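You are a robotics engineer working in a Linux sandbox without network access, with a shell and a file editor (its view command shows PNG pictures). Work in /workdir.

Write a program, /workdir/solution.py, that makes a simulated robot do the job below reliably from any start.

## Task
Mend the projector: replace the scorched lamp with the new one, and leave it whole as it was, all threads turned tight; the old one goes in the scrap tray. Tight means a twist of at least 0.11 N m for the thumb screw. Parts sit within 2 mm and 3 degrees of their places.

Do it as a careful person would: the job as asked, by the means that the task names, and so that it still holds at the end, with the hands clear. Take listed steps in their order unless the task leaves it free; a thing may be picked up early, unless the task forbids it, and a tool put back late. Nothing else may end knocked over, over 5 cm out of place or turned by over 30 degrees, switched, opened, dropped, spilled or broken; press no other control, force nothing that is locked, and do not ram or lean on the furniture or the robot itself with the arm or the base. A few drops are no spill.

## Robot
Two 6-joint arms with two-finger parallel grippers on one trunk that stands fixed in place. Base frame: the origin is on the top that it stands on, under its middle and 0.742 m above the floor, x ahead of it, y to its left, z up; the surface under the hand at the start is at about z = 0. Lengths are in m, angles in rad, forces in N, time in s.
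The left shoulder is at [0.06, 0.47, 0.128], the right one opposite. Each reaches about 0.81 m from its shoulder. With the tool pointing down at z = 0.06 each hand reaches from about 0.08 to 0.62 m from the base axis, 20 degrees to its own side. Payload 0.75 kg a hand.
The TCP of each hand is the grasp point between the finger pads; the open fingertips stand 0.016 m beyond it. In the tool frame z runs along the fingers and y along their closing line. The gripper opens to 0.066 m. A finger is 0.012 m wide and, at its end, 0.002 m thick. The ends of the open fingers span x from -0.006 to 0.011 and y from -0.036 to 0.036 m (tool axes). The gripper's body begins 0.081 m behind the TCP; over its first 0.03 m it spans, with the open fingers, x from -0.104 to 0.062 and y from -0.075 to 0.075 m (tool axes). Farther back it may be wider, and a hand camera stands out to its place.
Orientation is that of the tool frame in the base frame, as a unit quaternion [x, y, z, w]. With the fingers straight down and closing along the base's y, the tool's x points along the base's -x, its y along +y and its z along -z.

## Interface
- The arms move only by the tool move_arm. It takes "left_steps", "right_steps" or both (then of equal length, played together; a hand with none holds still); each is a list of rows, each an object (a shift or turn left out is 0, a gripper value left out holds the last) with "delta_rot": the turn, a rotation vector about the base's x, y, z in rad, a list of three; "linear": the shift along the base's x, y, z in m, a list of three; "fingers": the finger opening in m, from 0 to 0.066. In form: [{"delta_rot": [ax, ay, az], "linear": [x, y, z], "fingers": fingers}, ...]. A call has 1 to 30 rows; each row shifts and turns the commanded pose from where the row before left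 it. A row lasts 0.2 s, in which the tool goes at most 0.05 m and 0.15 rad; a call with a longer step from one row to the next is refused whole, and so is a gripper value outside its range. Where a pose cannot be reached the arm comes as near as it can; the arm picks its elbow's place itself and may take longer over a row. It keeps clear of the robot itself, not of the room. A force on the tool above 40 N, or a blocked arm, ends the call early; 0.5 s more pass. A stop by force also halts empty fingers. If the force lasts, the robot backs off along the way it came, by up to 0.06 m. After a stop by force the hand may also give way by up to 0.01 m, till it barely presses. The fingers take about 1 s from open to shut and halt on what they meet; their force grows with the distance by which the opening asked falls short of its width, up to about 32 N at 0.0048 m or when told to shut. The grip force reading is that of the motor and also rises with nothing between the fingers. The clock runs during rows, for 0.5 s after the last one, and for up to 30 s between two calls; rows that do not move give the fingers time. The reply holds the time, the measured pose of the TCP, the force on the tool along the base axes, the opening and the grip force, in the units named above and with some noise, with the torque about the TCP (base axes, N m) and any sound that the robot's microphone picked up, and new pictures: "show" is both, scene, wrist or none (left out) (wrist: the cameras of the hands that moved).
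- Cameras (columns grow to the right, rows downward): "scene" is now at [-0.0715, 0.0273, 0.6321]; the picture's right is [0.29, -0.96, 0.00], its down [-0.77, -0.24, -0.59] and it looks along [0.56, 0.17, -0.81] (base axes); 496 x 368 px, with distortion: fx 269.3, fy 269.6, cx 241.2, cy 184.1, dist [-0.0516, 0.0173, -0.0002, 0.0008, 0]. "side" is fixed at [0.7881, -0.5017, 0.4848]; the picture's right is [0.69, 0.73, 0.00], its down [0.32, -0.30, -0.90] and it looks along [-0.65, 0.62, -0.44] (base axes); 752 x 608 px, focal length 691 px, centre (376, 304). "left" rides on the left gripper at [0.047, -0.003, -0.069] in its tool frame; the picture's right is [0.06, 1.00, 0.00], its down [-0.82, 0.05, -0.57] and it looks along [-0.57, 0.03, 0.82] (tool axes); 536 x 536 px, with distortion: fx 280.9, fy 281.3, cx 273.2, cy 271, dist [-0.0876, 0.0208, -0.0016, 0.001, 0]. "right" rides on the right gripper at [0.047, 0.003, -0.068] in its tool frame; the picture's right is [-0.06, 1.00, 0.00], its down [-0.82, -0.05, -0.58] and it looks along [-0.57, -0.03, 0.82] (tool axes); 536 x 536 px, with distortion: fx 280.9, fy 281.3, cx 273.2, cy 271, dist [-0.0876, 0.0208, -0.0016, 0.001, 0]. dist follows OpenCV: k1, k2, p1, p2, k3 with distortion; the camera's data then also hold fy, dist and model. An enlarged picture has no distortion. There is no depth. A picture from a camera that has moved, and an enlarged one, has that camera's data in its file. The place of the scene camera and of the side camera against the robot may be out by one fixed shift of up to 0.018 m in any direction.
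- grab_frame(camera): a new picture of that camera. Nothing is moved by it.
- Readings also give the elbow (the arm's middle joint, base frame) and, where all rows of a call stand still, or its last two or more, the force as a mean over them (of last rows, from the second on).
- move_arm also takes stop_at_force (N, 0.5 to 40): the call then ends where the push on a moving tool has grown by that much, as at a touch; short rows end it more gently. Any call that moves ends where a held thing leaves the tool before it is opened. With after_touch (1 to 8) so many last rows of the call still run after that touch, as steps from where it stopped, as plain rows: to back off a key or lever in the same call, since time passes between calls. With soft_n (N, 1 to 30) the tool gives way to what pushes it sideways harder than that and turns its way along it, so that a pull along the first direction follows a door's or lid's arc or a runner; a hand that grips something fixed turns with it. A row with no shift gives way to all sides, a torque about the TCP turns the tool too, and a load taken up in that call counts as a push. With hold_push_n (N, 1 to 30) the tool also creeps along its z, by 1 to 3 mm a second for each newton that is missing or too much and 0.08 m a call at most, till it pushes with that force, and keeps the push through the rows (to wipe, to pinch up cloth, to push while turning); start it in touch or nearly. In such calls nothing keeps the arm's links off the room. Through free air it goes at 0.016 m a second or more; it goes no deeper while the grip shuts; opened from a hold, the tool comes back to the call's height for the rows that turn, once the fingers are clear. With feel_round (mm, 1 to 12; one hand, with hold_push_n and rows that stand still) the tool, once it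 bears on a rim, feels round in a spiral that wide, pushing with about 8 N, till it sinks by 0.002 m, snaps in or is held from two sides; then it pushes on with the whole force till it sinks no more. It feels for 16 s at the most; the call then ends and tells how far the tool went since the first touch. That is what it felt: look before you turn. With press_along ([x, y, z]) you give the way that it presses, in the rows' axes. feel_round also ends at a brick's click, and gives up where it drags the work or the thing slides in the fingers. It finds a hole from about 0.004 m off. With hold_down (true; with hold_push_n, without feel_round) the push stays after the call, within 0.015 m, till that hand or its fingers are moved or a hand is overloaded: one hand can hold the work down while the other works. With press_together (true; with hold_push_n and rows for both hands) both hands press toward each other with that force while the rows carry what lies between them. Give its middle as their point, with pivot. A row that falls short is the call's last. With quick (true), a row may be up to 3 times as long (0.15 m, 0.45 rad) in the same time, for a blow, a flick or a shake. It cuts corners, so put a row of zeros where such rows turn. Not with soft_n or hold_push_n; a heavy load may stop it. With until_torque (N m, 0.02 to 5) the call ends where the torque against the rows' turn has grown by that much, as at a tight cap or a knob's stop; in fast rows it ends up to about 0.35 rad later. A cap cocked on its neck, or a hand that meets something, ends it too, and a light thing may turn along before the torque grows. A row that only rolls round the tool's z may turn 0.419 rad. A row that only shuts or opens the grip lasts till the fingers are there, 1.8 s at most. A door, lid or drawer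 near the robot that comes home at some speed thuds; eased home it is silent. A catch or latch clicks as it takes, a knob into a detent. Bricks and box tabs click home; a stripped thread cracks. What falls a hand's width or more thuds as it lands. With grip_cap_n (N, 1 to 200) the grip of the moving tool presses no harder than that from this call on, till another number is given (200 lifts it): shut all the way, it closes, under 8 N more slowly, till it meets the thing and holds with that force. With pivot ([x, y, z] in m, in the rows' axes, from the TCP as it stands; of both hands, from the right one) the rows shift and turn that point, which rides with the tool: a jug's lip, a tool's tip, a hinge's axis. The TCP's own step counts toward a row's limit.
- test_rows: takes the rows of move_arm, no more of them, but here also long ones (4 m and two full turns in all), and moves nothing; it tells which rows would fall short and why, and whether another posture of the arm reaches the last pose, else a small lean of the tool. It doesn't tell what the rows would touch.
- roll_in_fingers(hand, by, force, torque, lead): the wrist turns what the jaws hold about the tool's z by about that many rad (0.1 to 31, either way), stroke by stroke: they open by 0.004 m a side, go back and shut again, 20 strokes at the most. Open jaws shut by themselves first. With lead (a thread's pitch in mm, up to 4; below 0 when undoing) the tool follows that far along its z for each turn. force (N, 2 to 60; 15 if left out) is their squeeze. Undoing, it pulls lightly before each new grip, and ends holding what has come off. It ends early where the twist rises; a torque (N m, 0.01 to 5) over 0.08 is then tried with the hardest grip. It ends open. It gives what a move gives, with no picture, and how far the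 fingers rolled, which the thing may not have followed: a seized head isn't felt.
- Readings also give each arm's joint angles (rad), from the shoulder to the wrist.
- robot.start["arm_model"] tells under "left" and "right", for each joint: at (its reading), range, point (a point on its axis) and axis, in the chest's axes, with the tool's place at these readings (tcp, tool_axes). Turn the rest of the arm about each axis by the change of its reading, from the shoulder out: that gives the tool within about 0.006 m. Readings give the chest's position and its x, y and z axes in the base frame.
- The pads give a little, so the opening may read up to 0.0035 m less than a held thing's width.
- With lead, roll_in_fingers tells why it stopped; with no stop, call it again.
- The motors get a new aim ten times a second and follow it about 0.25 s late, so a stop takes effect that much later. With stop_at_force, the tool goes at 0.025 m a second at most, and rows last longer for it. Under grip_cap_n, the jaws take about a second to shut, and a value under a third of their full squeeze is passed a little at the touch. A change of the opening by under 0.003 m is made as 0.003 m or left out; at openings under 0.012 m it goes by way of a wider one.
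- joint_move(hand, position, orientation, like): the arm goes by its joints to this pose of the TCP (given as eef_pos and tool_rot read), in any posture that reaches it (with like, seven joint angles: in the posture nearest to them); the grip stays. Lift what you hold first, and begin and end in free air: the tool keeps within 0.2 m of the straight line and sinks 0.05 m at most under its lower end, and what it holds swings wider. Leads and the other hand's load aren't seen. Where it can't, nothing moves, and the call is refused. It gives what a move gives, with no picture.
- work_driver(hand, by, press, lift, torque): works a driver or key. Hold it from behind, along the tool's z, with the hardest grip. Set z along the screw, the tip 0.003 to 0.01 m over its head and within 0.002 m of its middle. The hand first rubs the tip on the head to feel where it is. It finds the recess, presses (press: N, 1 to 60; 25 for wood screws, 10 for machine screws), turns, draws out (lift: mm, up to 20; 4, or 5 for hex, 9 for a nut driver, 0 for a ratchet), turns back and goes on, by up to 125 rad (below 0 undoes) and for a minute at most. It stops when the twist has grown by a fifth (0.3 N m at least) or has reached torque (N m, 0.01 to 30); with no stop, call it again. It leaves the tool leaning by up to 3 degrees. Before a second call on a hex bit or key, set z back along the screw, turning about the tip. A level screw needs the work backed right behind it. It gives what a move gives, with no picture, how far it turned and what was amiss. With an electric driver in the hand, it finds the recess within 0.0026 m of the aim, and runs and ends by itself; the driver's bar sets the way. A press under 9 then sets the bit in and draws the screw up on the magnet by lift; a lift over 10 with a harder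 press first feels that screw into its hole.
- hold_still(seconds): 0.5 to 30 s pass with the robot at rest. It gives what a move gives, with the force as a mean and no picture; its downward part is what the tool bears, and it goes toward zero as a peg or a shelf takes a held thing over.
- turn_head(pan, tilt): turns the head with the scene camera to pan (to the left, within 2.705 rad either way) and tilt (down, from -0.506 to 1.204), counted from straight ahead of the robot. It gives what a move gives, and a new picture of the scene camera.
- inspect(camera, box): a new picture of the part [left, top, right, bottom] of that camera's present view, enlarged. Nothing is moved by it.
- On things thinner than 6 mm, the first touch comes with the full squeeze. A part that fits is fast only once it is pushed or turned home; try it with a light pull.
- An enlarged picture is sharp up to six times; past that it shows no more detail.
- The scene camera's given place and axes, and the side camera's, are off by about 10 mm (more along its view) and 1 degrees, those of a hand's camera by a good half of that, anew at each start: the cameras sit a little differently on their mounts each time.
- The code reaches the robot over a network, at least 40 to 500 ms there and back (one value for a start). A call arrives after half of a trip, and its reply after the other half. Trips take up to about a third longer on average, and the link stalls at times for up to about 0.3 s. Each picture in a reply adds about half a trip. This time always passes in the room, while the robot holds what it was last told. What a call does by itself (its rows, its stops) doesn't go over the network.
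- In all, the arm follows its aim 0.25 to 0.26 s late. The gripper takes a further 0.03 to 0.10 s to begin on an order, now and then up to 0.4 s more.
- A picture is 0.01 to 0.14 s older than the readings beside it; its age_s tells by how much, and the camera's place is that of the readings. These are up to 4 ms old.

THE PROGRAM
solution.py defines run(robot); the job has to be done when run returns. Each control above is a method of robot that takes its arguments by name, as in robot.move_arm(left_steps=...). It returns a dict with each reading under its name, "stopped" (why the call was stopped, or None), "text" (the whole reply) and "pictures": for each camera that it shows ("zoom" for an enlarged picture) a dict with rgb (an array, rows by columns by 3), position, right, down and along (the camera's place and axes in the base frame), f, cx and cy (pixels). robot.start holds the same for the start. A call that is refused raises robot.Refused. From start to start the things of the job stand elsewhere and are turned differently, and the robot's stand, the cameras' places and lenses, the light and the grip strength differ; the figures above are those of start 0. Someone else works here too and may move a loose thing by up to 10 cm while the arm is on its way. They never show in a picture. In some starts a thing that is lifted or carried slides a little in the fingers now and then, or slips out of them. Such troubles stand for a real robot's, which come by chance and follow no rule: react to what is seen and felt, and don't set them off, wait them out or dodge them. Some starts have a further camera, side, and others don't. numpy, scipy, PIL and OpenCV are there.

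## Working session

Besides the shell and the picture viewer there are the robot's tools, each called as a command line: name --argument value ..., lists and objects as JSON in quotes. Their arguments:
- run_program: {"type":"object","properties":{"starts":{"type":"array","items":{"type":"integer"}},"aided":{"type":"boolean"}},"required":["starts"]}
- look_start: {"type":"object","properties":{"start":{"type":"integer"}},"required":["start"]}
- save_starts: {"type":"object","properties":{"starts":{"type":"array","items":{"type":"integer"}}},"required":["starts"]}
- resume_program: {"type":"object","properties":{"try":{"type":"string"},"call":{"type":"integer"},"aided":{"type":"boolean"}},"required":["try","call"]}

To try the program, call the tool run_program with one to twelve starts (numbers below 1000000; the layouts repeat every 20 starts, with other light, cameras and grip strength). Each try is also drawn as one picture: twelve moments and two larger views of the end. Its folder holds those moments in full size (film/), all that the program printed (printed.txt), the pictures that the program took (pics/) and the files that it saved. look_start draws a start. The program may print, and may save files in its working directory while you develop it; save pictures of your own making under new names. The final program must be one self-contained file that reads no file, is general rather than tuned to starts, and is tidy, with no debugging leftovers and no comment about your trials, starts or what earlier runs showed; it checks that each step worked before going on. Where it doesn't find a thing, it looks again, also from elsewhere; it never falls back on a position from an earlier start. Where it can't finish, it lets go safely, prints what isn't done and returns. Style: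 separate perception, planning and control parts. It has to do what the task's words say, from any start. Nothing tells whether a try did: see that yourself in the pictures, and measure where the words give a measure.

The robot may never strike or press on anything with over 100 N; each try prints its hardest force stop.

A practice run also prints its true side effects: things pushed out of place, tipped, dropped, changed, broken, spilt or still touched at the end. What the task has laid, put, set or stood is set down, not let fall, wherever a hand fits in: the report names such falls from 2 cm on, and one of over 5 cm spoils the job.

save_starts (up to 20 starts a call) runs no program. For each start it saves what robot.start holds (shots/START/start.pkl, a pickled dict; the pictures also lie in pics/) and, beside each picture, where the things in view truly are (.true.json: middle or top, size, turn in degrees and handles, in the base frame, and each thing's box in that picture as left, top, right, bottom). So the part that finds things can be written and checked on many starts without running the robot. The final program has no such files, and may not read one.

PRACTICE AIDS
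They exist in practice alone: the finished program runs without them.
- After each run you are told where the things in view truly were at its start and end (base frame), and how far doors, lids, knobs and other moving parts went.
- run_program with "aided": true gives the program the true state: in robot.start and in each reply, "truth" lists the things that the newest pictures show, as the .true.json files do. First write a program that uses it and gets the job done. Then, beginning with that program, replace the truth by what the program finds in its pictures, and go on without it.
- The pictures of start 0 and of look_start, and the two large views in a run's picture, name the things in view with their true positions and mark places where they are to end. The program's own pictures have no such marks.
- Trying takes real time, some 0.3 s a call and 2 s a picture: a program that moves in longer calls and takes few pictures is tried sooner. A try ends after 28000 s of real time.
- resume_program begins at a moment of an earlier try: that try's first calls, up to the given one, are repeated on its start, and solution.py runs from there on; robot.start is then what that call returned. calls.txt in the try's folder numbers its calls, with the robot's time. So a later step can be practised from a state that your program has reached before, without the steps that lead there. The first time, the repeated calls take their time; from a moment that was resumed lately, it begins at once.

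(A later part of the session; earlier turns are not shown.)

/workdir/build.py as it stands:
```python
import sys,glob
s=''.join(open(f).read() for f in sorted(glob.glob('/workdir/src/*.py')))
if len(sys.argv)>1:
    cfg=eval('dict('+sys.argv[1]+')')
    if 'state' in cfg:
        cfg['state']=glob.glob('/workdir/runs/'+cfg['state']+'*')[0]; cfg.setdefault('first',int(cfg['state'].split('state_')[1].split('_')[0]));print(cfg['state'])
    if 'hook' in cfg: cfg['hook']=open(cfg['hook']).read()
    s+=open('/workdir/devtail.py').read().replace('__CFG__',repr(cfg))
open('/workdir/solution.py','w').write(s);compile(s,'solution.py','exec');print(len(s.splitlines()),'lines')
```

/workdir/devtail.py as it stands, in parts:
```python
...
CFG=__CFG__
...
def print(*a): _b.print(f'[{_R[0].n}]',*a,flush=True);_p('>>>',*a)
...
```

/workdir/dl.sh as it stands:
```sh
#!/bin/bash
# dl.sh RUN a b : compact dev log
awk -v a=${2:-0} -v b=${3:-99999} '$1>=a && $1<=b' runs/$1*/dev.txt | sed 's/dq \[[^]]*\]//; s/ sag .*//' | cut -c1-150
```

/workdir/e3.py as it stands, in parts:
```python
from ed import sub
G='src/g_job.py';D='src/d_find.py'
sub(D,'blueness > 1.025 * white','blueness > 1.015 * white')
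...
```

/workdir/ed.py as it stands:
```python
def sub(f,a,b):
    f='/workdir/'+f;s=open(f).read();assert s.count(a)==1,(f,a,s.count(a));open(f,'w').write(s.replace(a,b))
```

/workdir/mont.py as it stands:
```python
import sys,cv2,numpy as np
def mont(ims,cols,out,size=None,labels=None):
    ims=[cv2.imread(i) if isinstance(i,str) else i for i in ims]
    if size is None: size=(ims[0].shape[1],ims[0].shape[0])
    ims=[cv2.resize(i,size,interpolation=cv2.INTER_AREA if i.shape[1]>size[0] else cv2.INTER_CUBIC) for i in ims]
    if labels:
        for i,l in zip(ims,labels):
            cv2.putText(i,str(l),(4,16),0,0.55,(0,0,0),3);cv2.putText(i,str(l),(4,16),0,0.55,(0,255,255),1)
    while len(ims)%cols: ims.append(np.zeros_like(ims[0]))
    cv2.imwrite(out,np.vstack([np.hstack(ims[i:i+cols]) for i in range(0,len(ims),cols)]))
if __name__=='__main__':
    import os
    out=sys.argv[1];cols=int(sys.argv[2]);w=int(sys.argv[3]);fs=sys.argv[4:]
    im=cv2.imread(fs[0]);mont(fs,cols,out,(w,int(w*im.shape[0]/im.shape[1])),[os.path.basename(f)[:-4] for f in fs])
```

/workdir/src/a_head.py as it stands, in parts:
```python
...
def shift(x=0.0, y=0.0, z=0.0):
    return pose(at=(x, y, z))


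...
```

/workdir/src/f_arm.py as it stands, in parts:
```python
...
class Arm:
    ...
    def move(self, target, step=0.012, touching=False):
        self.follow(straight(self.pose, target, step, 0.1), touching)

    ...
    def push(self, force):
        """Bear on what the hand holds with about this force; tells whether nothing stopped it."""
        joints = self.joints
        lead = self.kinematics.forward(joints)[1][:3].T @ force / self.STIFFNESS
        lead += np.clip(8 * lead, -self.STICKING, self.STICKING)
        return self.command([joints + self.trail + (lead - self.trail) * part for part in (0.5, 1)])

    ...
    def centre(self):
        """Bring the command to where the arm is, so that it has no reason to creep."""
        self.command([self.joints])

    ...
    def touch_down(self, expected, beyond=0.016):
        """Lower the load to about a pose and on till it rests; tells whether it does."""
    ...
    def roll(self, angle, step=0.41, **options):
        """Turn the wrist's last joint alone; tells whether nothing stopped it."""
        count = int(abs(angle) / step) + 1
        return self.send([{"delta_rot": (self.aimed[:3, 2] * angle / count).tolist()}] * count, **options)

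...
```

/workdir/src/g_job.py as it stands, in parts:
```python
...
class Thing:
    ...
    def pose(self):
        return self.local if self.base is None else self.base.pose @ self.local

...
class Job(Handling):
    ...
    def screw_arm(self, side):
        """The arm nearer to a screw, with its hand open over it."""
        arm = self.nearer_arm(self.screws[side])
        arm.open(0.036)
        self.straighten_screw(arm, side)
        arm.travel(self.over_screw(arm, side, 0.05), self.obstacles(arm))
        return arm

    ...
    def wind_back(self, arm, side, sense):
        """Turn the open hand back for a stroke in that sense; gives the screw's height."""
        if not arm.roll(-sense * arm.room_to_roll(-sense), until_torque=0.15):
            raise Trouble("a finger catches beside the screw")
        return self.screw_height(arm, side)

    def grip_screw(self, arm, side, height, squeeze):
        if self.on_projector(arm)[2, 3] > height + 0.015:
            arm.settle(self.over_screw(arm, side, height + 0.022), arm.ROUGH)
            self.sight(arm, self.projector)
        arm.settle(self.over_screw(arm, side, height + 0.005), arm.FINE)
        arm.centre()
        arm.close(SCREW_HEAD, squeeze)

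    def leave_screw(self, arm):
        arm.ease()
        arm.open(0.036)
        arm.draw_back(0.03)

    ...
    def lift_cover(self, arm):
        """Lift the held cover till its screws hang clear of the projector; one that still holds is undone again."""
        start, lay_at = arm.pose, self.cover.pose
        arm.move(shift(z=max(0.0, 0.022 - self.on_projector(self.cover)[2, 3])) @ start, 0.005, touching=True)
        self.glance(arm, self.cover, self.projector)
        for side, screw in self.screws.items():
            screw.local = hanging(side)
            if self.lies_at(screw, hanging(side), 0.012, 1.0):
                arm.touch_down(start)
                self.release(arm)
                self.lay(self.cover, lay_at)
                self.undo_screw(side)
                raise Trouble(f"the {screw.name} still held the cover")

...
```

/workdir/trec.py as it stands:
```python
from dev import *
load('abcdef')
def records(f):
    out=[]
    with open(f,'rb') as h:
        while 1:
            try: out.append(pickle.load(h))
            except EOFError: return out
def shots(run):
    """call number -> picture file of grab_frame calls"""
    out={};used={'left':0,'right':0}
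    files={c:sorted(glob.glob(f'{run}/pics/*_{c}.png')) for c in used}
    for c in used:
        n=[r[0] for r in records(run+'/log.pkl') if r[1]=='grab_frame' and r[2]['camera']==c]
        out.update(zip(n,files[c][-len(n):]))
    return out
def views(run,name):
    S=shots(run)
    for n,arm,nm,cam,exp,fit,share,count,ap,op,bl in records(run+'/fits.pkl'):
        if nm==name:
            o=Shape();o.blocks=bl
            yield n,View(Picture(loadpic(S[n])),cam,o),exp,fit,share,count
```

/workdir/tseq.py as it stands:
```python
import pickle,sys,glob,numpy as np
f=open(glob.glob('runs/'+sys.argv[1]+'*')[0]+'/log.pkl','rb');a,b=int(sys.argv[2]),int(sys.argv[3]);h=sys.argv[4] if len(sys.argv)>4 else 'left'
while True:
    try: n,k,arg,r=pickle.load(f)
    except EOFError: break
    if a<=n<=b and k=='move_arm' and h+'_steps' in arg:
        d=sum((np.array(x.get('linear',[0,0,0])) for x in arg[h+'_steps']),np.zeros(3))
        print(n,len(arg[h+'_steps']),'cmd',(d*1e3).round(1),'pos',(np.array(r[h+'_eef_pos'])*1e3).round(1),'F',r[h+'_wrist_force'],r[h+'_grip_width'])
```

```bash
cd /workdir && grep -A3 "closed" runs/067_start142/dev.txt | sed 's/dq \[[^]]*\]//' | cut -c1-150 | head -60
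```

```text
 223   394   closed 0.012 0.011
 225   396   spot l cover True 1.00/140 d [-0.7 0.4 -0.2][0.1 0. 0.1]  
 225   396   spot l projector False 0.00/0 d [0. 0. 0.][0. 0. 0.]  
 226   399   travel l [0.219 0.057 0.152] miss [3.3 4.3 5.2] 4s sag [ -1. -11.  -3.  -0.  -8.   4.]
--
 246   424   closed 0.012 0.011
 248   426   spot l cover True 0.99/137 d [-0.1 0.6 -0.4][ 1.7 -0. -0.6]  
 249   430   travel l [0.181 0.223 0.15 ] miss [1.3 1.8 8.2] 4s sag [ -2.  -2.   2.   2. -15.  -3.]
 250   430   spot l cover True 0.99/139 d [0.1 0. 0. ][-0.1 -0.1 0.1]  
--
 271   464   closed 0.012 0.011
 273   465   spot l cover True 0.98/135 d [-0.5 0.2 -0.2][0.1 0. 0. ]  
 273   465   spot l projector False 0.07/0 d [-0. -0.4 0.6][ 0. -0. -4.6]  
 274   470   travel l [0.217 0.058 0.151] miss [2.5 3.  4.6] 4s sag [ 2. -6. -5. -0. -8.  5.]
--
 321   520   closed 0.012 0.011
 323   522   spot l cover True 1.00/134 d [-0.3 0.3 -0.1][ 1.4 -0.1 -0.2]  
 324   526   travel l [0.181 0.225 0.15 ] miss [0.7 1.5 9. ] 4s sag [  0.  -6.  -2.  -4. -11.   5.]
 325   526   spot l cover True 0.98/131 d [ 0.1 0. -0.1][ 0.1 -0.1 0.1]  
--
 346   560   closed 0.012 0.011
 348   562   spot l cover True 0.98/138 d [ 0.4 -0.8 -0.1][ 0.1 -0.2 -0.3]  
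 348   562   spot l projector False 0.00/0 d [0. 0. 0.][0. 0. 0.]  
 349   566   travel l [0.215 0.059 0.154] miss [0.6 3.2 6.3] 4s sag [ -3. -10.  -2.   2. -11.   0.]
--
 369   590   closed 0.012 0.011
 371   592   spot l cover True 1.00/140 d [-0.4 0.4 -0.7][ 1.6 0.1 -0.4]  
 371   592   spot l projector True 0.97/84 d [-2.3 1.2 0.1][-0.1 0.1 -0.5]  
 372   596   travel l [0.181 0.227 0.152] miss [1.2 1.7 1.8] 4s sag [ -3.  -8.   3.  -3. -11.   0.]
--
 394   631   closed 0.012 0.011
 396   633   spot l cover True 0.99/138 d [-0.3 0.4 -0. ][ 0.1 -0.2 0.1]  
 396   633   spot l projector False 0.00/0 d [0. 0. 0.][0. 0. 0.]  
 397   637   travel l [0.213 0.057 0.151] miss [1.8 2.4 5.9] 4s sag [ -5. -12.   1.   3.  -9.  -1.]
--
 419   663   closed 0.012 0.011
 421   664   spot l cover True 1.00/141 d [-0.2 0.1 -0.7][ 2.6 -0.2 0.6]  
 422   669   travel l [0.18  0.226 0.151] miss [1.9 0.2 4.5] 4s sag [ -2.  -6.  -2.  -2. -13.   1.]
 423   669   spot l cover True 0.99/140 d [0. 0. 0.][-0.1 -0.1 0.1]  
--
 444   703   closed 0.012 0.011
 446   705   spot l cover True 1.00/143 d [-0.3 0.1 -0.1][ 0. -0.1 -0.1]  
 446   705   spot l projector False 0.06/0 d [-0.1 -0.7 1.3][ 0. -0. -4.6]  
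 447   709   travel l [0.213 0.057 0.151] miss [1.4 3.8 6.5] 4s sag [ -4. -17.   4.  -1.  -6.  -2.]
--
 469   735   closed 0.012 0.011
 471   737   spot l cover True 1.00/141 d [ 0.2 -0.1 -0.1][-0.4 -0.1 -0.1]  
 472   741   travel l [0.179 0.227 0.152] miss [2.  2.  6.7] 4s sag [ -8.  -7.   7.   0. -13.  -6.]
 473   741   spot l cover True 0.97/138 d [ 0.1 0. -0.1][ 0.1 -0.1 0.1]  
--
 494   776   closed 0.012 0.011
 496   778   spot l cover True 0.99/142 d [ 0.5 -1.1 -0. ][ 0.1 0. -0.2]  
 496   778   spot l projector False 0.22/0 d [-0.2 -1.2 2.2][ 0. -0. -4.6]  
 497   782   travel l [0.211 0.059 0.152] miss [2.5 3.3 5.8] 4s sag [ -7. -16.   6.   2. -10.  -3.]
--
 522   812   closed 0.012 0.011
 524   814   spot l cover True 1.00/143 d [-0.1 0.8 -0.6][ 2.4 -0.2 0.1]  
 525   818   travel l [0.179 0.228 0.153] miss [2.4 0.9 5.7] 4s sag [ -6. -10.   6.  -6. -11.  -0.]
 526   818   spot l cover True 0.99/142 d [ 0. -0. -0.][-0.1 -0.1 0.1]  
```

```bash
cd /workdir && cat > h_stuck2.py <<'E'
if k==4 and not CFG.get('done'):
    CFG['done']=1
    y=job.projector.pose[1,3]
    sides=(1,) if y>.025 else (-1,) if y<-.025 else (1,-1)
    print('sabotage',sides)
    for side in sides:
        arm=job.screw_arm(side);h=job.wind_back(arm,side,1);job.grip_screw(arm,side,h,15);arm.push(-2*Z);arm.roll(4.0);arm.centre();job.leave_screw(arm)
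E
python3 build.py "halt=0,hook='h_stuck2.py',skip=(1,),stop=5"
```

```text
2127 lines
```

run_program --starts '[142,143,144]'

```text
start 142: the program ran to its end; ended at 448 s after 251 calls; force stops 0; side effects: none; picture: runs/068_start142/film.png
truly, at the start (base frame, m): lamp cover middle [0.221, 0.048, 0.115], turned -90.0 degrees; new lamp middle [0.289, 0.446, 0.03], turned 122.0 degrees; thumb screw middle [0.221, 0.104, 0.113], turned -90.0 degrees; thumb screw middle [0.221, -0.008, 0.113], turned -90.0 degrees; scrap tray top [0.24, -0.21, 0.004], turned -90.0 degrees; white projector middle [0.251, 0.1, 0.054], turned -90.0 degrees; scrap tray middle [0.24, -0.21, 0.014], turned -90.0 degrees; leaflet middle [0.558, 0.119, 0.133], turned -79.0 degrees
truly, at the end (base frame, m): lamp cover middle [0.178, 0.218, 0.12], turned -135.0 degrees; new lamp middle [0.289, 0.446, 0.03], turned 122.0 degrees; thumb screw middle [0.218, 0.256, 0.117], turned 19.0 degrees; thumb screw middle [0.139, 0.178, 0.117], turned -30.0 degrees; scorched lamp middle [0.221, 0.048, 0.065], turned -90.0 degrees; scrap tray top [0.24, -0.21, 0.004], turned -90.0 degrees; white projector middle [0.251, 0.1, 0.054], turned -90.0 degrees; scrap tray middle [0.24, -0.21, 0.014], turned -90.0 degrees; coiled network cable middle [0.61, -0.42, 0.01], turned -50.0 degrees; leaflet middle [0.558, 0.119, 0.133], turned -79.0 degrees
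[160] sabotage (1,)
[226] take the cover off: the left screw still held the cover
[251] END t 447 cpu 12

start 143: the program ran to its end; ended at 566 s after 364 calls; force stops 0; side effects: svc screw0 on the floor; picture: runs/068_start143/film.png
truly, at the start (base frame, m): lamp cover middle [0.221, -0.002, 0.115], turned -90.0 degrees; new lamp middle [0.271, 0.329, 0.03], turned 171.0 degrees; thumb screw middle [0.221, 0.054, 0.113], turned -90.0 degrees; thumb screw middle [0.221, -0.058, 0.113], turned -90.0 degrees; scrap tray top [0.24, -0.26, 0.004], turned -90.0 degrees; white projector middle [0.251, 0.05, 0.054], turned -90.0 degrees; leaflet middle [0.513, 0.073, 0.133], turned -93.0 degrees; scrap tray middle [0.24, -0.26, 0.014], turned -90.0 degrees
truly, at the end (base frame, m): lamp cover middle [0.177, 0.171, 0.12], turned -136.0 degrees; new lamp middle [0.271, 0.329, 0.03], turned 171.0 degrees; thumb screw middle [-0.286, 0.404, -0.726], turned -88.0 degrees; thumb screw middle [0.137, 0.132, 0.117], turned 12.0 degrees; scorched lamp middle [0.216, 0.001, 0.065], turned -92.0 degrees; scrap tray top [0.24, -0.26, 0.004], turned -90.0 degrees; white projector middle [0.247, 0.052, 0.054], turned -92.0 degrees; scrap tray middle [0.24, -0.26, 0.014], turned -90.0 degrees; leaflet middle [0.513, 0.073, 0.133], turned -93.0 degrees; coiled network cable middle [0.61, -0.47, 0.01], turned -50.0 degrees
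[171] sabotage (1, -1)
[268] take the cover off: the left screw still held the cover
[285] take the cover off: the cover slipped from the fingers
[339] take the cover off: the right screw still held the cover
[364] END t 566 cpu 18

start 144: the program ran to its end; ended at 488 s after 249 calls; force stops 0; side effects: none; picture: runs/068_start144/film.png
truly, at the start (base frame, m): lamp cover middle [0.271, -0.052, 0.115], turned -90.0 degrees; new lamp middle [0.211, 0.266, 0.03], turned 37.0 degrees; thumb screw middle [0.271, 0.004, 0.113], turned -90.0 degrees; thumb screw middle [0.271, -0.108, 0.113], turned -90.0 degrees; scrap tray top [0.29, -0.31, 0.004], turned -90.0 degrees; white projector middle [0.3, 0.0, 0.054], turned -90.0 degrees; scrap tray middle [0.29, -0.31, 0.014], turned -90.0 degrees; leaflet middle [0.551, 0.055, 0.133], turned -96.0 degrees
truly, at the end (base frame, m): lamp cover middle [0.223, 0.123, 0.12], turned -133.0 degrees; new lamp middle [0.211, 0.266, 0.03], turned 37.0 degrees; thumb screw middle [0.262, 0.163, 0.117], turned -69.0 degrees; thumb screw middle [0.185, 0.082, 0.117], turned 30.0 degrees; scorched lamp middle [0.271, -0.052, 0.065], turned -90.0 degrees; scrap tray top [0.29, -0.31, 0.004], turned -90.0 degrees; white projector middle [0.3, 0.0, 0.054], turned -90.0 degrees; scrap tray middle [0.29, -0.31, 0.014], turned -90.0 degrees; leaflet middle [0.551, 0.055, 0.133], turned -96.0 degrees; coiled network cable middle [0.66, -0.52, 0.01], turned -50.0 degrees
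[154] sabotage (-1,)
[225] take the cover off: the right screw still held the cover
[249] END t 488 cpu 15
```

```bash
cd /workdir && ./dl.sh 068_start143 280 305 | cut -c1-170; python3 tseq.py 068_start143 283 286; for s in 142 143 144; do grep -A5 "closed" runs/068_start$s/dev.txt | sed 's/dq \[[^]]*\]//' | cut -c1-130 | head -6; n=$(grep closed runs/068_start$s/dev.txt | head -1 | awk '{print $1}'); python3 tseq.py 068_start$s $n $((n+3)); done
```

```text
 280   443   spot l cover True 0.95/230 d [-0. -0.  0.2][-0.  0.1 0. ]  local [ 0.1 -0.3 -0.3][-0.3 -0.5 -0.1]
 282   446   closed 0.012 0.0111
 284   448   spot l cover True 0.88/175 d [-0.4 1.6 -2.2][ 9.6 -0.6 0.9]  
 285   450    ! move_arm {'stopped': 'stopped in row 5 (left hand): the held thing left the tool; the commanded pose is now the measured one', 'heard'
 285   450 >>> take the cover off: the cover slipped from the fingers
 286   451    ! move_arm {'heard': 'thud, thud, thud'}
 287   452    ! move_arm {'heard': 'thud'}
 288   454 STEP 4 take the cover off
 289   456   travel l [ 0.217 -0.002  0.227] miss [ 1.5  2.  12.4] 2s
 290   456   spot l cover True 0.99/393 d [-0.2 -2.2 -1.1][-9.4 0.7 -0.3]  local [ 0.2 -0.4 -1.2][-0.2 -0.6 0.1]
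 290   456  pick cover 0.012 lean 8 [217.2 -5.2 106.2][-0.1 -0.3 -1.6]
 291   459   travel l [0.217 0.011 0.173] miss [1.3 2.6 8.5] 3s
 292   459   spot l cover True 0.97/273 d [-0.2 -0.1 0.7][0. 0.2 0. ]  local [ 0.1 -0.5 -0.4][-0.2 -0.4 0.1]
 294   460   spot l cover True 0.96/255 d [-0. -0. 0.][-0.1 -0.  0. ]  local [ 0.1 -0.5 -0.4][-0.3 -0.4 0.1]
 297   462   spot l cover True 0.95/234 d [-0. -0. 0.][ 0. -0. 0.]  local [ 0. -0.5 -0.3][-0.3 -0.5 0.1]
 299   465   closed 0.012 0.0111
 301   466   spot l cover True 0.89/183 d [ 0.5 2.2 -3.1][12.6 -0.6 0.7]  
 303   470   touch True [-0.2 -0.2 2.1][-0.2 -0.2 -0.1]
283 6 cmd [ 0.4 -1.2 37. ] pos [214.1   5.2 148.3] F [0.1, -2.2, -13.6] 0.0111
285 5 cmd [  0.3   1.5 -28.6] pos [216.3   7.2 134.9] F [-0.2, -0.2, 1.5] 0.0111
286 2 cmd [-1.4 -2.7 -0.6] pos [216.4   7.2 134.8] F [0.6, 0.6, 7.2] 0.0111
 192   348   closed 0.012 0.011
 194   350   spot l cover True 0.99/137 d [-0.4 -2.1 2.2][-13.3 -0.2 -0. ]  
 196   353   touch True [ 0.3 -0.5 1.4][-0.6 -0.2 0.1]
 200   360   travel l [0.219 0.078 0.226] miss [1.  0.  5.4] 3s sag [  1. -14.   8.   5. -18.  -6.]
 201   360   spot l cover True 1.00/341 d [ 0.1 -0.4 -0.9][-0.1 -0.4 -0.1]  local [ 0.4 -0.2 -0.8][-0.3 -0.4 -0.1]
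 201   360   spot screw 1 0.96/25 [ 0.4 -0.5 1.1][-1.4 -0.3 0. ]
192 1 cmd [0. 0. 0.] pos [220.5  57.2 130.1] F [-1.0, 2.0, 4.4] 0.011
193 6 cmd [ 0.4 -1.1 35.2] pos [220.6  58.9 142.7] F [0.6, 1.7, -12.7] 0.011
195 4 cmd [ -1.5   0.8 -38.2] pos [220.8  56.7 131.6] F [0.3, -0.2, 7.8] 0.011
 222   362   closed 0.012 0.0111
 224   363   spot l cover True 0.93/174 d [-0.9 -1.5 -0.1][-2.8 0.7 -0.5]  
 224   363   spot l projector True 0.99/136 d [-2.1 4.7 5.2][-0.9 1. -1.5]  
 226   366   touch True [-3.3 2.6 1.7][ 0.6 0.1 -1. ]
 230   373   travel l [0.222 0.028 0.226] miss [ 2.3  2.4 11. ] 2s sag [  5. -21.  24.  -1. -26.  10.]
 231   373   spot l projector True 0.90/307 d [-0.8 -2. -4.6][ 1. -0.4 0.4]  
222 1 cmd [0. 0. 0.] pos [219.5   3.4 131.1] F [-1.8, 5.2, -0.2] 0.0111
223 6 cmd [-2.2  0.9 32.9] pos [218.4   9.4 140.9] F [-3.8, 12.6, -23.4] 0.0111
225 4 cmd [ -0.6   0.9 -39.5] pos [216.2   6.  132.8] F [-2.1, 6.7, 15.4] 0.0111
 189   370   closed 0.012 0.0111
 191   372   spot l cover True 0.89/206 d [-0.4 1.7 -1.1][ 5.9 -0.2 1.1]  
 194   378   touch True [-0.2 -0.2 0.1][-0.4 -0.1 -0.2]
 197   388   travel l [0.33 0.47 0.25] miss [ 1.6  4.4 16. ] 6s sag [ -4. -12.  15.   2. -28.  -3.]
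 198   393   travel r [ 0.273 -0.083  0.226] miss [4.6 0.2 7.9] 5s sag [  3. -16.   9.  -2. -15.  14.]
 199   393   spot r projector True 0.96/431 d [-1.4 -3.  0.9][-0.3 0.9 0.1]  
189 1 cmd [0. 0. 0.] pos [271.7 -38.9 130.7] F [-6.5, 10.6, 0.1] 0.0111
190 6 cmd [-0.8  0.8 21.5] pos [270.1 -40.1 142.4] F [-2.0, 0.0, -8.6] 0.0111
192 4 cmd [ -0.2   0.9 -16.5] pos [271.5 -39.2 130.8] F [6.3, -11.8, 6.9] 0.0111
```

```bash
cd /workdir && python3 - <<'E'
from ed import sub
sub('src/g_job.py','''                arm.touch_down(start)
''','''                arm.move(shift(z=0.006) @ start, 0.005, touching=True)
''')
E
python3 build.py "halt=0,hook='h_stuck2.py',skip=(1,),stop=5"
```

```text
2127 lines
```

run_program --starts '[141,142,143,144,145,147]'

```text
start 141: the program ran to its end; ended at 653 s after 343 calls; force stops 0; side effects: none; picture: runs/069_start141/film.png
truly, at the start (base frame, m): lamp cover middle [0.171, -0.002, 0.115], turned -90.0 degrees; new lamp middle [0.2, 0.376, 0.03], turned -75.0 degrees; thumb screw middle [0.171, 0.054, 0.113], turned -90.0 degrees; thumb screw middle [0.171, -0.058, 0.113], turned -90.0 degrees; scrap tray top [0.19, -0.26, 0.004], turned -90.0 degrees; white projector middle [0.201, 0.05, 0.054], turned -90.0 degrees; leaflet middle [0.512, 0.131, 0.133], turned -94.0 degrees; scrap tray middle [0.19, -0.26, 0.014], turned -90.0 degrees
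truly, at the end (base frame, m): lamp cover middle [0.125, 0.171, 0.12], turned -137.0 degrees; new lamp middle [0.2, 0.376, 0.03], turned -75.0 degrees; thumb screw middle [0.166, 0.209, 0.117], turned 9.0 degrees; thumb screw middle [0.083, 0.133, 0.117], turned -52.0 degrees; scorched lamp middle [0.166, 0.001, 0.065], turned -92.0 degrees; scrap tray top [0.19, -0.26, 0.004], turned -90.0 degrees; white projector middle [0.197, 0.052, 0.054], turned -92.0 degrees; coiled network cable middle [0.56, -0.47, 0.01], turned -50.0 degrees; scrap tray middle [0.19, -0.26, 0.014], turned -90.0 degrees; leaflet middle [0.512, 0.131, 0.133], turned -94.0 degrees
[175] sabotage (1, -1)
[255] take the cover off: the left screw still held the cover
[316] take the cover off: the right screw still held the cover
[343] END t 652 cpu 19

start 142: the program ran to its end; ended at 691 s after 379 calls; force stops 1, the hardest at 40 N; side effects: none; picture: runs/069_start142/film.png
truly, at the start (base frame, m): lamp cover middle [0.221, 0.048, 0.115], turned -90.0 degrees; new lamp middle [0.289, 0.446, 0.03], turned 122.0 degrees; thumb screw middle [0.221, 0.104, 0.113], turned -90.0 degrees; thumb screw middle [0.221, -0.008, 0.113], turned -90.0 degrees; scrap tray top [0.24, -0.21, 0.004], turned -90.0 degrees; white projector middle [0.251, 0.1, 0.054], turned -90.0 degrees; scrap tray middle [0.24, -0.21, 0.014], turned -90.0 degrees; leaflet middle [0.558, 0.119, 0.133], turned -79.0 degrees
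truly, at the end (base frame, m): lamp cover middle [0.176, 0.22, 0.12], turned -137.0 degrees; new lamp middle [0.289, 0.446, 0.03], turned 122.0 degrees; thumb screw middle [0.303, 0.087, 0.124], turned -175.0 degrees; thumb screw middle [0.235, -0.115, 0.011], turned 75.0 degrees; scorched lamp middle [0.216, 0.05, 0.065], turned -91.0 degrees; scrap tray top [0.24, -0.21, 0.004], turned -90.0 degrees; white projector middle [0.247, 0.101, 0.054], turned -91.0 degrees; scrap tray middle [0.24, -0.21, 0.014], turned -90.0 degrees; coiled network cable middle [0.61, -0.42, 0.01], turned -50.0 degrees; leaflet middle [0.558, 0.119, 0.133], turned -79.0 degrees
[167] sabotage (1,)
[229] take the cover off: the left screw still held the cover
[247] take the cover off: the left arm was stopped on its way
[316] take the cover off: the right screw does not get upright
[355] take the cover off: the right screw is not in the cover
[379] END t 691 cpu 26

start 143: the program ran to its end; ended at 555 s after 353 calls; force stops 0; side effects: none; picture: runs/069_start143/film.png
truly, at the start (base frame, m): lamp cover middle [0.221, -0.002, 0.115], turned -90.0 degrees; new lamp middle [0.271, 0.329, 0.03], turned 171.0 degrees; thumb screw middle [0.221, 0.054, 0.113], turned -90.0 degrees; thumb screw middle [0.221, -0.058, 0.113], turned -90.0 degrees; scrap tray top [0.24, -0.26, 0.004], turned -90.0 degrees; white projector middle [0.251, 0.05, 0.054], turned -90.0 degrees; leaflet middle [0.513, 0.073, 0.133], turned -93.0 degrees; scrap tray middle [0.24, -0.26, 0.014], turned -90.0 degrees
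truly, at the end (base frame, m): lamp cover middle [0.179, 0.173, 0.12], turned -136.0 degrees; new lamp middle [0.271, 0.329, 0.03], turned 171.0 degrees; thumb screw middle [0.22, 0.211, 0.117], turned -17.0 degrees; thumb screw middle [0.138, 0.133, 0.117], turned -49.0 degrees; scorched lamp middle [0.216, 0.001, 0.065], turned -92.0 degrees; scrap tray top [0.24, -0.26, 0.004], turned -90.0 degrees; white projector middle [0.247, 0.052, 0.054], turned -92.0 degrees; scrap tray middle [0.24, -0.26, 0.014], turned -90.0 degrees; leaflet middle [0.513, 0.073, 0.133], turned -93.0 degrees; coiled network cable middle [0.61, -0.47, 0.01], turned -50.0 degrees
[177] sabotage (1, -1)
[267] take the cover off: the left screw still held the cover
[329] take the cover off: the right screw still held the cover
[353] END t 555 cpu 17

start 144: the program ran to its end; ended at 563 s after 298 calls; force stops 0; side effects: none; picture: runs/069_start144/film.png
truly, at the start (base frame, m): lamp cover middle [0.271, -0.052, 0.115], turned -90.0 degrees; new lamp middle [0.211, 0.266, 0.03], turned 37.0 degrees; thumb screw middle [0.271, 0.004, 0.113], turned -90.0 degrees; thumb screw middle [0.271, -0.108, 0.113], turned -90.0 degrees; scrap tray top [0.29, -0.31, 0.004], turned -90.0 degrees; white projector middle [0.3, 0.0, 0.054], turned -90.0 degrees; scrap tray middle [0.29, -0.31, 0.014], turned -90.0 degrees; leaflet middle [0.551, 0.055, 0.133], turned -96.0 degrees
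truly, at the end (base frame, m): lamp cover middle [0.227, 0.12, 0.12], turned -134.0 degrees; new lamp middle [0.211, 0.266, 0.03], turned 37.0 degrees; thumb screw middle [0.266, 0.159, 0.117], turned -3.0 degrees; thumb screw middle [0.188, 0.079, 0.117], turned -4.0 degrees; scorched lamp middle [0.271, -0.052, 0.065], turned -90.0 degrees; scrap tray top [0.29, -0.31, 0.004], turned -90.0 degrees; white projector middle [0.3, 0.0, 0.054], turned -90.0 degrees; scrap tray middle [0.29, -0.31, 0.014], turned -90.0 degrees; leaflet middle [0.551, 0.055, 0.133], turned -96.0 degrees; coiled network cable middle [0.66, -0.52, 0.01], turned -50.0 degrees
[176] sabotage (-1,)
[252] take the cover off: the right screw still held the cover
[298] END t 562 cpu 19

start 145: the program ran to its end; ended at 443 s after 264 calls; force stops 0; side effects: none; picture: runs/069_start145/film.png
truly, at the start (base frame, m): lamp cover middle [0.221, -0.052, 0.115], turned -90.0 degrees; new lamp middle [0.351, 0.255, 0.03], turned 22.0 degrees; thumb screw middle [0.221, 0.004, 0.113], turned -90.0 degrees; thumb screw middle [0.221, -0.108, 0.113], turned -90.0 degrees; scrap tray top [0.24, -0.31, 0.004], turned -90.0 degrees; white projector middle [0.25, 0.0, 0.054], turned -90.0 degrees; scrap tray middle [0.24, -0.31, 0.014], turned -90.0 degrees; leaflet middle [0.543, -0.054, 0.133], turned -93.0 degrees
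truly, at the end (base frame, m): lamp cover middle [0.173, 0.123, 0.12], turned -135.0 degrees; new lamp middle [0.351, 0.255, 0.03], turned 22.0 degrees; thumb screw middle [0.213, 0.163, 0.117], turned -45.0 degrees; thumb screw middle [0.133, 0.083, 0.117], turned 20.0 degrees; scorched lamp middle [0.218, -0.05, 0.065], turned -91.0 degrees; scrap tray top [0.24, -0.31, 0.004], turned -90.0 degrees; white projector middle [0.248, 0.001, 0.054], turned -91.0 degrees; scrap tray middle [0.24, -0.31, 0.014], turned -90.0 degrees; coiled network cable middle [0.61, -0.52, 0.01], turned -50.0 degrees; leaflet middle [0.543, -0.054, 0.133], turned -93.0 degrees
[170] sabotage (-1,)
[236] take the cover off: the right screw still held the cover
[264] END t 443 cpu 14

start 147: the program ran to its end; ended at 448 s after 270 calls; force stops 0; side effects: none; picture: runs/069_start147/film.png
truly, at the start (base frame, m): lamp cover middle [0.271, 0.048, 0.115], turned -90.0 degrees; new lamp middle [0.325, 0.35, 0.03], turned -116.0 degrees; thumb screw middle [0.271, 0.104, 0.113], turned -90.0 degrees; thumb screw middle [0.271, -0.008, 0.113], turned -90.0 degrees; scrap tray top [0.29, -0.21, 0.004], turned -90.0 degrees; white projector middle [0.301, 0.1, 0.054], turned -90.0 degrees; scrap tray middle [0.29, -0.21, 0.014], turned -90.0 degrees; leaflet middle [0.583, -0.039, 0.133], turned -81.0 degrees
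truly, at the end (base frame, m): lamp cover middle [0.231, 0.217, 0.12], turned -135.0 degrees; new lamp middle [0.325, 0.35, 0.03], turned -116.0 degrees; thumb screw middle [0.27, 0.255, 0.117], turned -2.0 degrees; thumb screw middle [0.191, 0.176, 0.117], turned -76.0 degrees; scorched lamp middle [0.271, 0.048, 0.065], turned -90.0 degrees; scrap tray top [0.29, -0.21, 0.004], turned -90.0 degrees; white projector middle [0.3, 0.1, 0.054], turned -90.0 degrees; scrap tray middle [0.29, -0.21, 0.014], turned -90.0 degrees; coiled network cable middle [0.66, -0.42, 0.01], turned -50.0 degrees
[180] sabotage (1,)
[244] take the cover off: the left screw still held the cover
[270] END t 447 cpu 14
```

```bash
cd /workdir && ./dl.sh 069_start142 196 360 | grep -v "spot l cover True 0.9\|spot l cover True 1.0\|travel\|spot r cover True" | cut -c1-170 | head -70; python3 tseq.py 069_start142 243 250
```

```text
 196   353   closed 0.012 0.011
 205   366   spot screw 1 1.00/25 [ 0.7 -0.  2.8][-1.7 -1.4 0. ]
 208   372   screw 1 24.91
 218   389   screw 1 25.22
 227   406   screw 1 25.12
 229   409 >>> take the cover off: the left screw still held the cover
 231   412 STEP 4 take the cover off
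 234   422  pick cover 0.012 lean 8 [219.7 42.6 106.1][-0.1 -0.3 -0.8]
 244   435   closed 0.012 0.011
 247   439    ! move_arm {'stopped': 'stopped in row 4 (left hand): the force on the tool passed its limit at 40 N (the readings are from after the st
 247   439 >>> take the cover off: the left arm was stopped on its way
 250   442   spot l projector True 0.86/67 d [-2.8 -0.1 -0.3][-0.  0.1 -0.5]  
 257   459   spot r projector True 0.95/373 d [8.5 1.9 0.6][-0.4 0.8 0.2]  
 257   459   spot screw -1 0.72/23 [ 0. -0.9 5.3][-26.6 -10.7  0. ]
 272   489   spot screw -1 0.75/24 [ 0.1 -1.  5.3][-26.6 -11.1  0. ]
 288   519   spot screw -1 0.75/24 [ 0.1 -1.1 5.2][-26.2 -11.1  0. ]
 303   548   spot screw -1 0.72/23 [ 0.1 -1.1 5.1][-26.5 -11.1  0. ]
 316   571 >>> take the cover off: the right screw does not get upright
 318   574 STEP 4 take the cover off
 321   585   spot l projector True 0.85/198 d [-8.9 -2.2 -0.1][ 0.2 0.3 -0.1]  
 321   585  pick cover 0.012 lean 3 [218.9 38.3 116.9][ 7.3 2.3 -3.1]
 330   597   closed 0.012 0.0116
 340   617   spot r projector True 0.95/338 d [9.7 2.5 0.9][-0.3 0.3 -0. ]  
 340   617   spot screw -1 0.53/18 [2.4 1.6 7.9][-12.9 -25.  0. ]
 352   642    ! move_arm {'heard': 'thud'}
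 353   642   spot r cover False 0.17/63 d [11.9 6.3 -9.4][ 4.7 -1.  0.9]  local [ 1.2 -3.  1.9][-2.1 -0.3 0.5]
 353   642   detect cover True [232.8 18.9 110. ][ 0.  0. 34.8] 1.2s
 355   646 >>> take the cover off: the right screw is not in the cover
 355   646 STEP 4 take the cover off
 358   657   spot l projector True 0.84/187 d [-8.9 -2.2 0.4][ 0.4 0.2 -0.3]  
 358   657  pick cover 0.012 lean 9 [223.5 15.5 110.9][-0.5 -0.2 34.6]
 360   660   spot l cover True 0.89/255 d [ 0.  0.1 -0.5][ 0.5 -0.3 -0.2]  local [ 10.9 -27.8  3.5][-0.3 -0.7 36.3]
243 2 cmd [-0.  -2.8  4.5] pos [220.5  56.2 131.6] F [-3.1, 7.6, -1.1] 0.0276
244 1 cmd [0. 0. 0.] pos [220.5  56.2 131.6] F [-3.2, 7.1, 0.4] 0.011
245 6 cmd [-0.4  0.9 32. ] pos [220.2  55.3 150.5] F [0.8, -1.0, -6.6] 0.011
247 4 cmd [  1.6   2.  -30.2] pos [226.3  56.4 138.8] F [-1.0, 4.2, 0.1] 0.0118
248 2 cmd [ 0.9 -2.   2.5] pos [226.1  56.4 138.9] F [0.3, 0.9, 3.5] 0.0116
249 5 cmd [-0.4  0.9 26.2] pos [220.7  55.  147.9] F [-1.5, -1.9, -13.5] 0.011
```

```bash
cd /workdir && ./dl.sh 069_start142 236 257 | cut -c1-170; python3 - <<'E'
from trec import *
S=shots('runs/069_start142')
from mont import mont
ks=[k for k in sorted(S) if 238<=k<=257]
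mont([S[k] for k in ks],3,'/tmp/m.png',labels=ks)
E
```

```text
 236   427   travel l [0.22  0.059 0.173] miss [1.2 0.8 7. ] 2s
 237   427   spot l cover True 1.00/267 d [-0. -0.1 0.7][-0.  0.4 0. ]  local [-0.1 -0.8 -0.3][-0.3 -0.3 -0.2]
 239   429   spot l cover True 1.00/238 d [ 0.1 -0.  0.1][-0.  0.1 -0. ]  local [ 0. -0.8 -0.3][-0.3 -0.2 -0.2]
 241   431   spot l cover True 1.00/208 d [ 0.1 -0.  0.1][-0.1 0.1 0. ]  local [ 0.1 -0.8 -0.2][-0.4 -0.1 -0.2]
 244   435   closed 0.012 0.011
 246   437   spot l cover True 0.93/142 d [-0.  1.3 -1.1][ 5.4 -0.2 0.5]  
 247   439    ! move_arm {'stopped': 'stopped in row 4 (left hand): the force on the tool passed its limit at 40 N (the readings are from after the st
 247   439 >>> take the cover off: the left arm was stopped on its way
 250   442   spot l cover True 0.96/127 d [-0.8 -4.1 -1.4][ 5.8 1.2 -1.9]  
 250   442   spot l projector True 0.86/67 d [-2.8 -0.1 -0.3][-0.  0.1 -0.5]  
 255   454   travel l [0.33 0.47 0.25] miss [ 3.9  4.8 11.2] 5s
 256   459   travel r [ 0.214 -0.014  0.226] miss [ 6.2  2.  10.3] 5s
 257   459   spot r projector True 0.95/373 d [8.5 1.9 0.6][-0.4 0.8 0.2]  
 257   459   spot r cover True 1.00/360 d [-5.8 -5.2 2.9][ 2.5 2.7 -1.6]  local [ 2.8 -4.7 8.9][ 7.4 1.5 -1.1]
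 257   459   spot screw -1 0.72/23 [ 0. -0.9 5.3][-26.6 -10.7  0. ]
```

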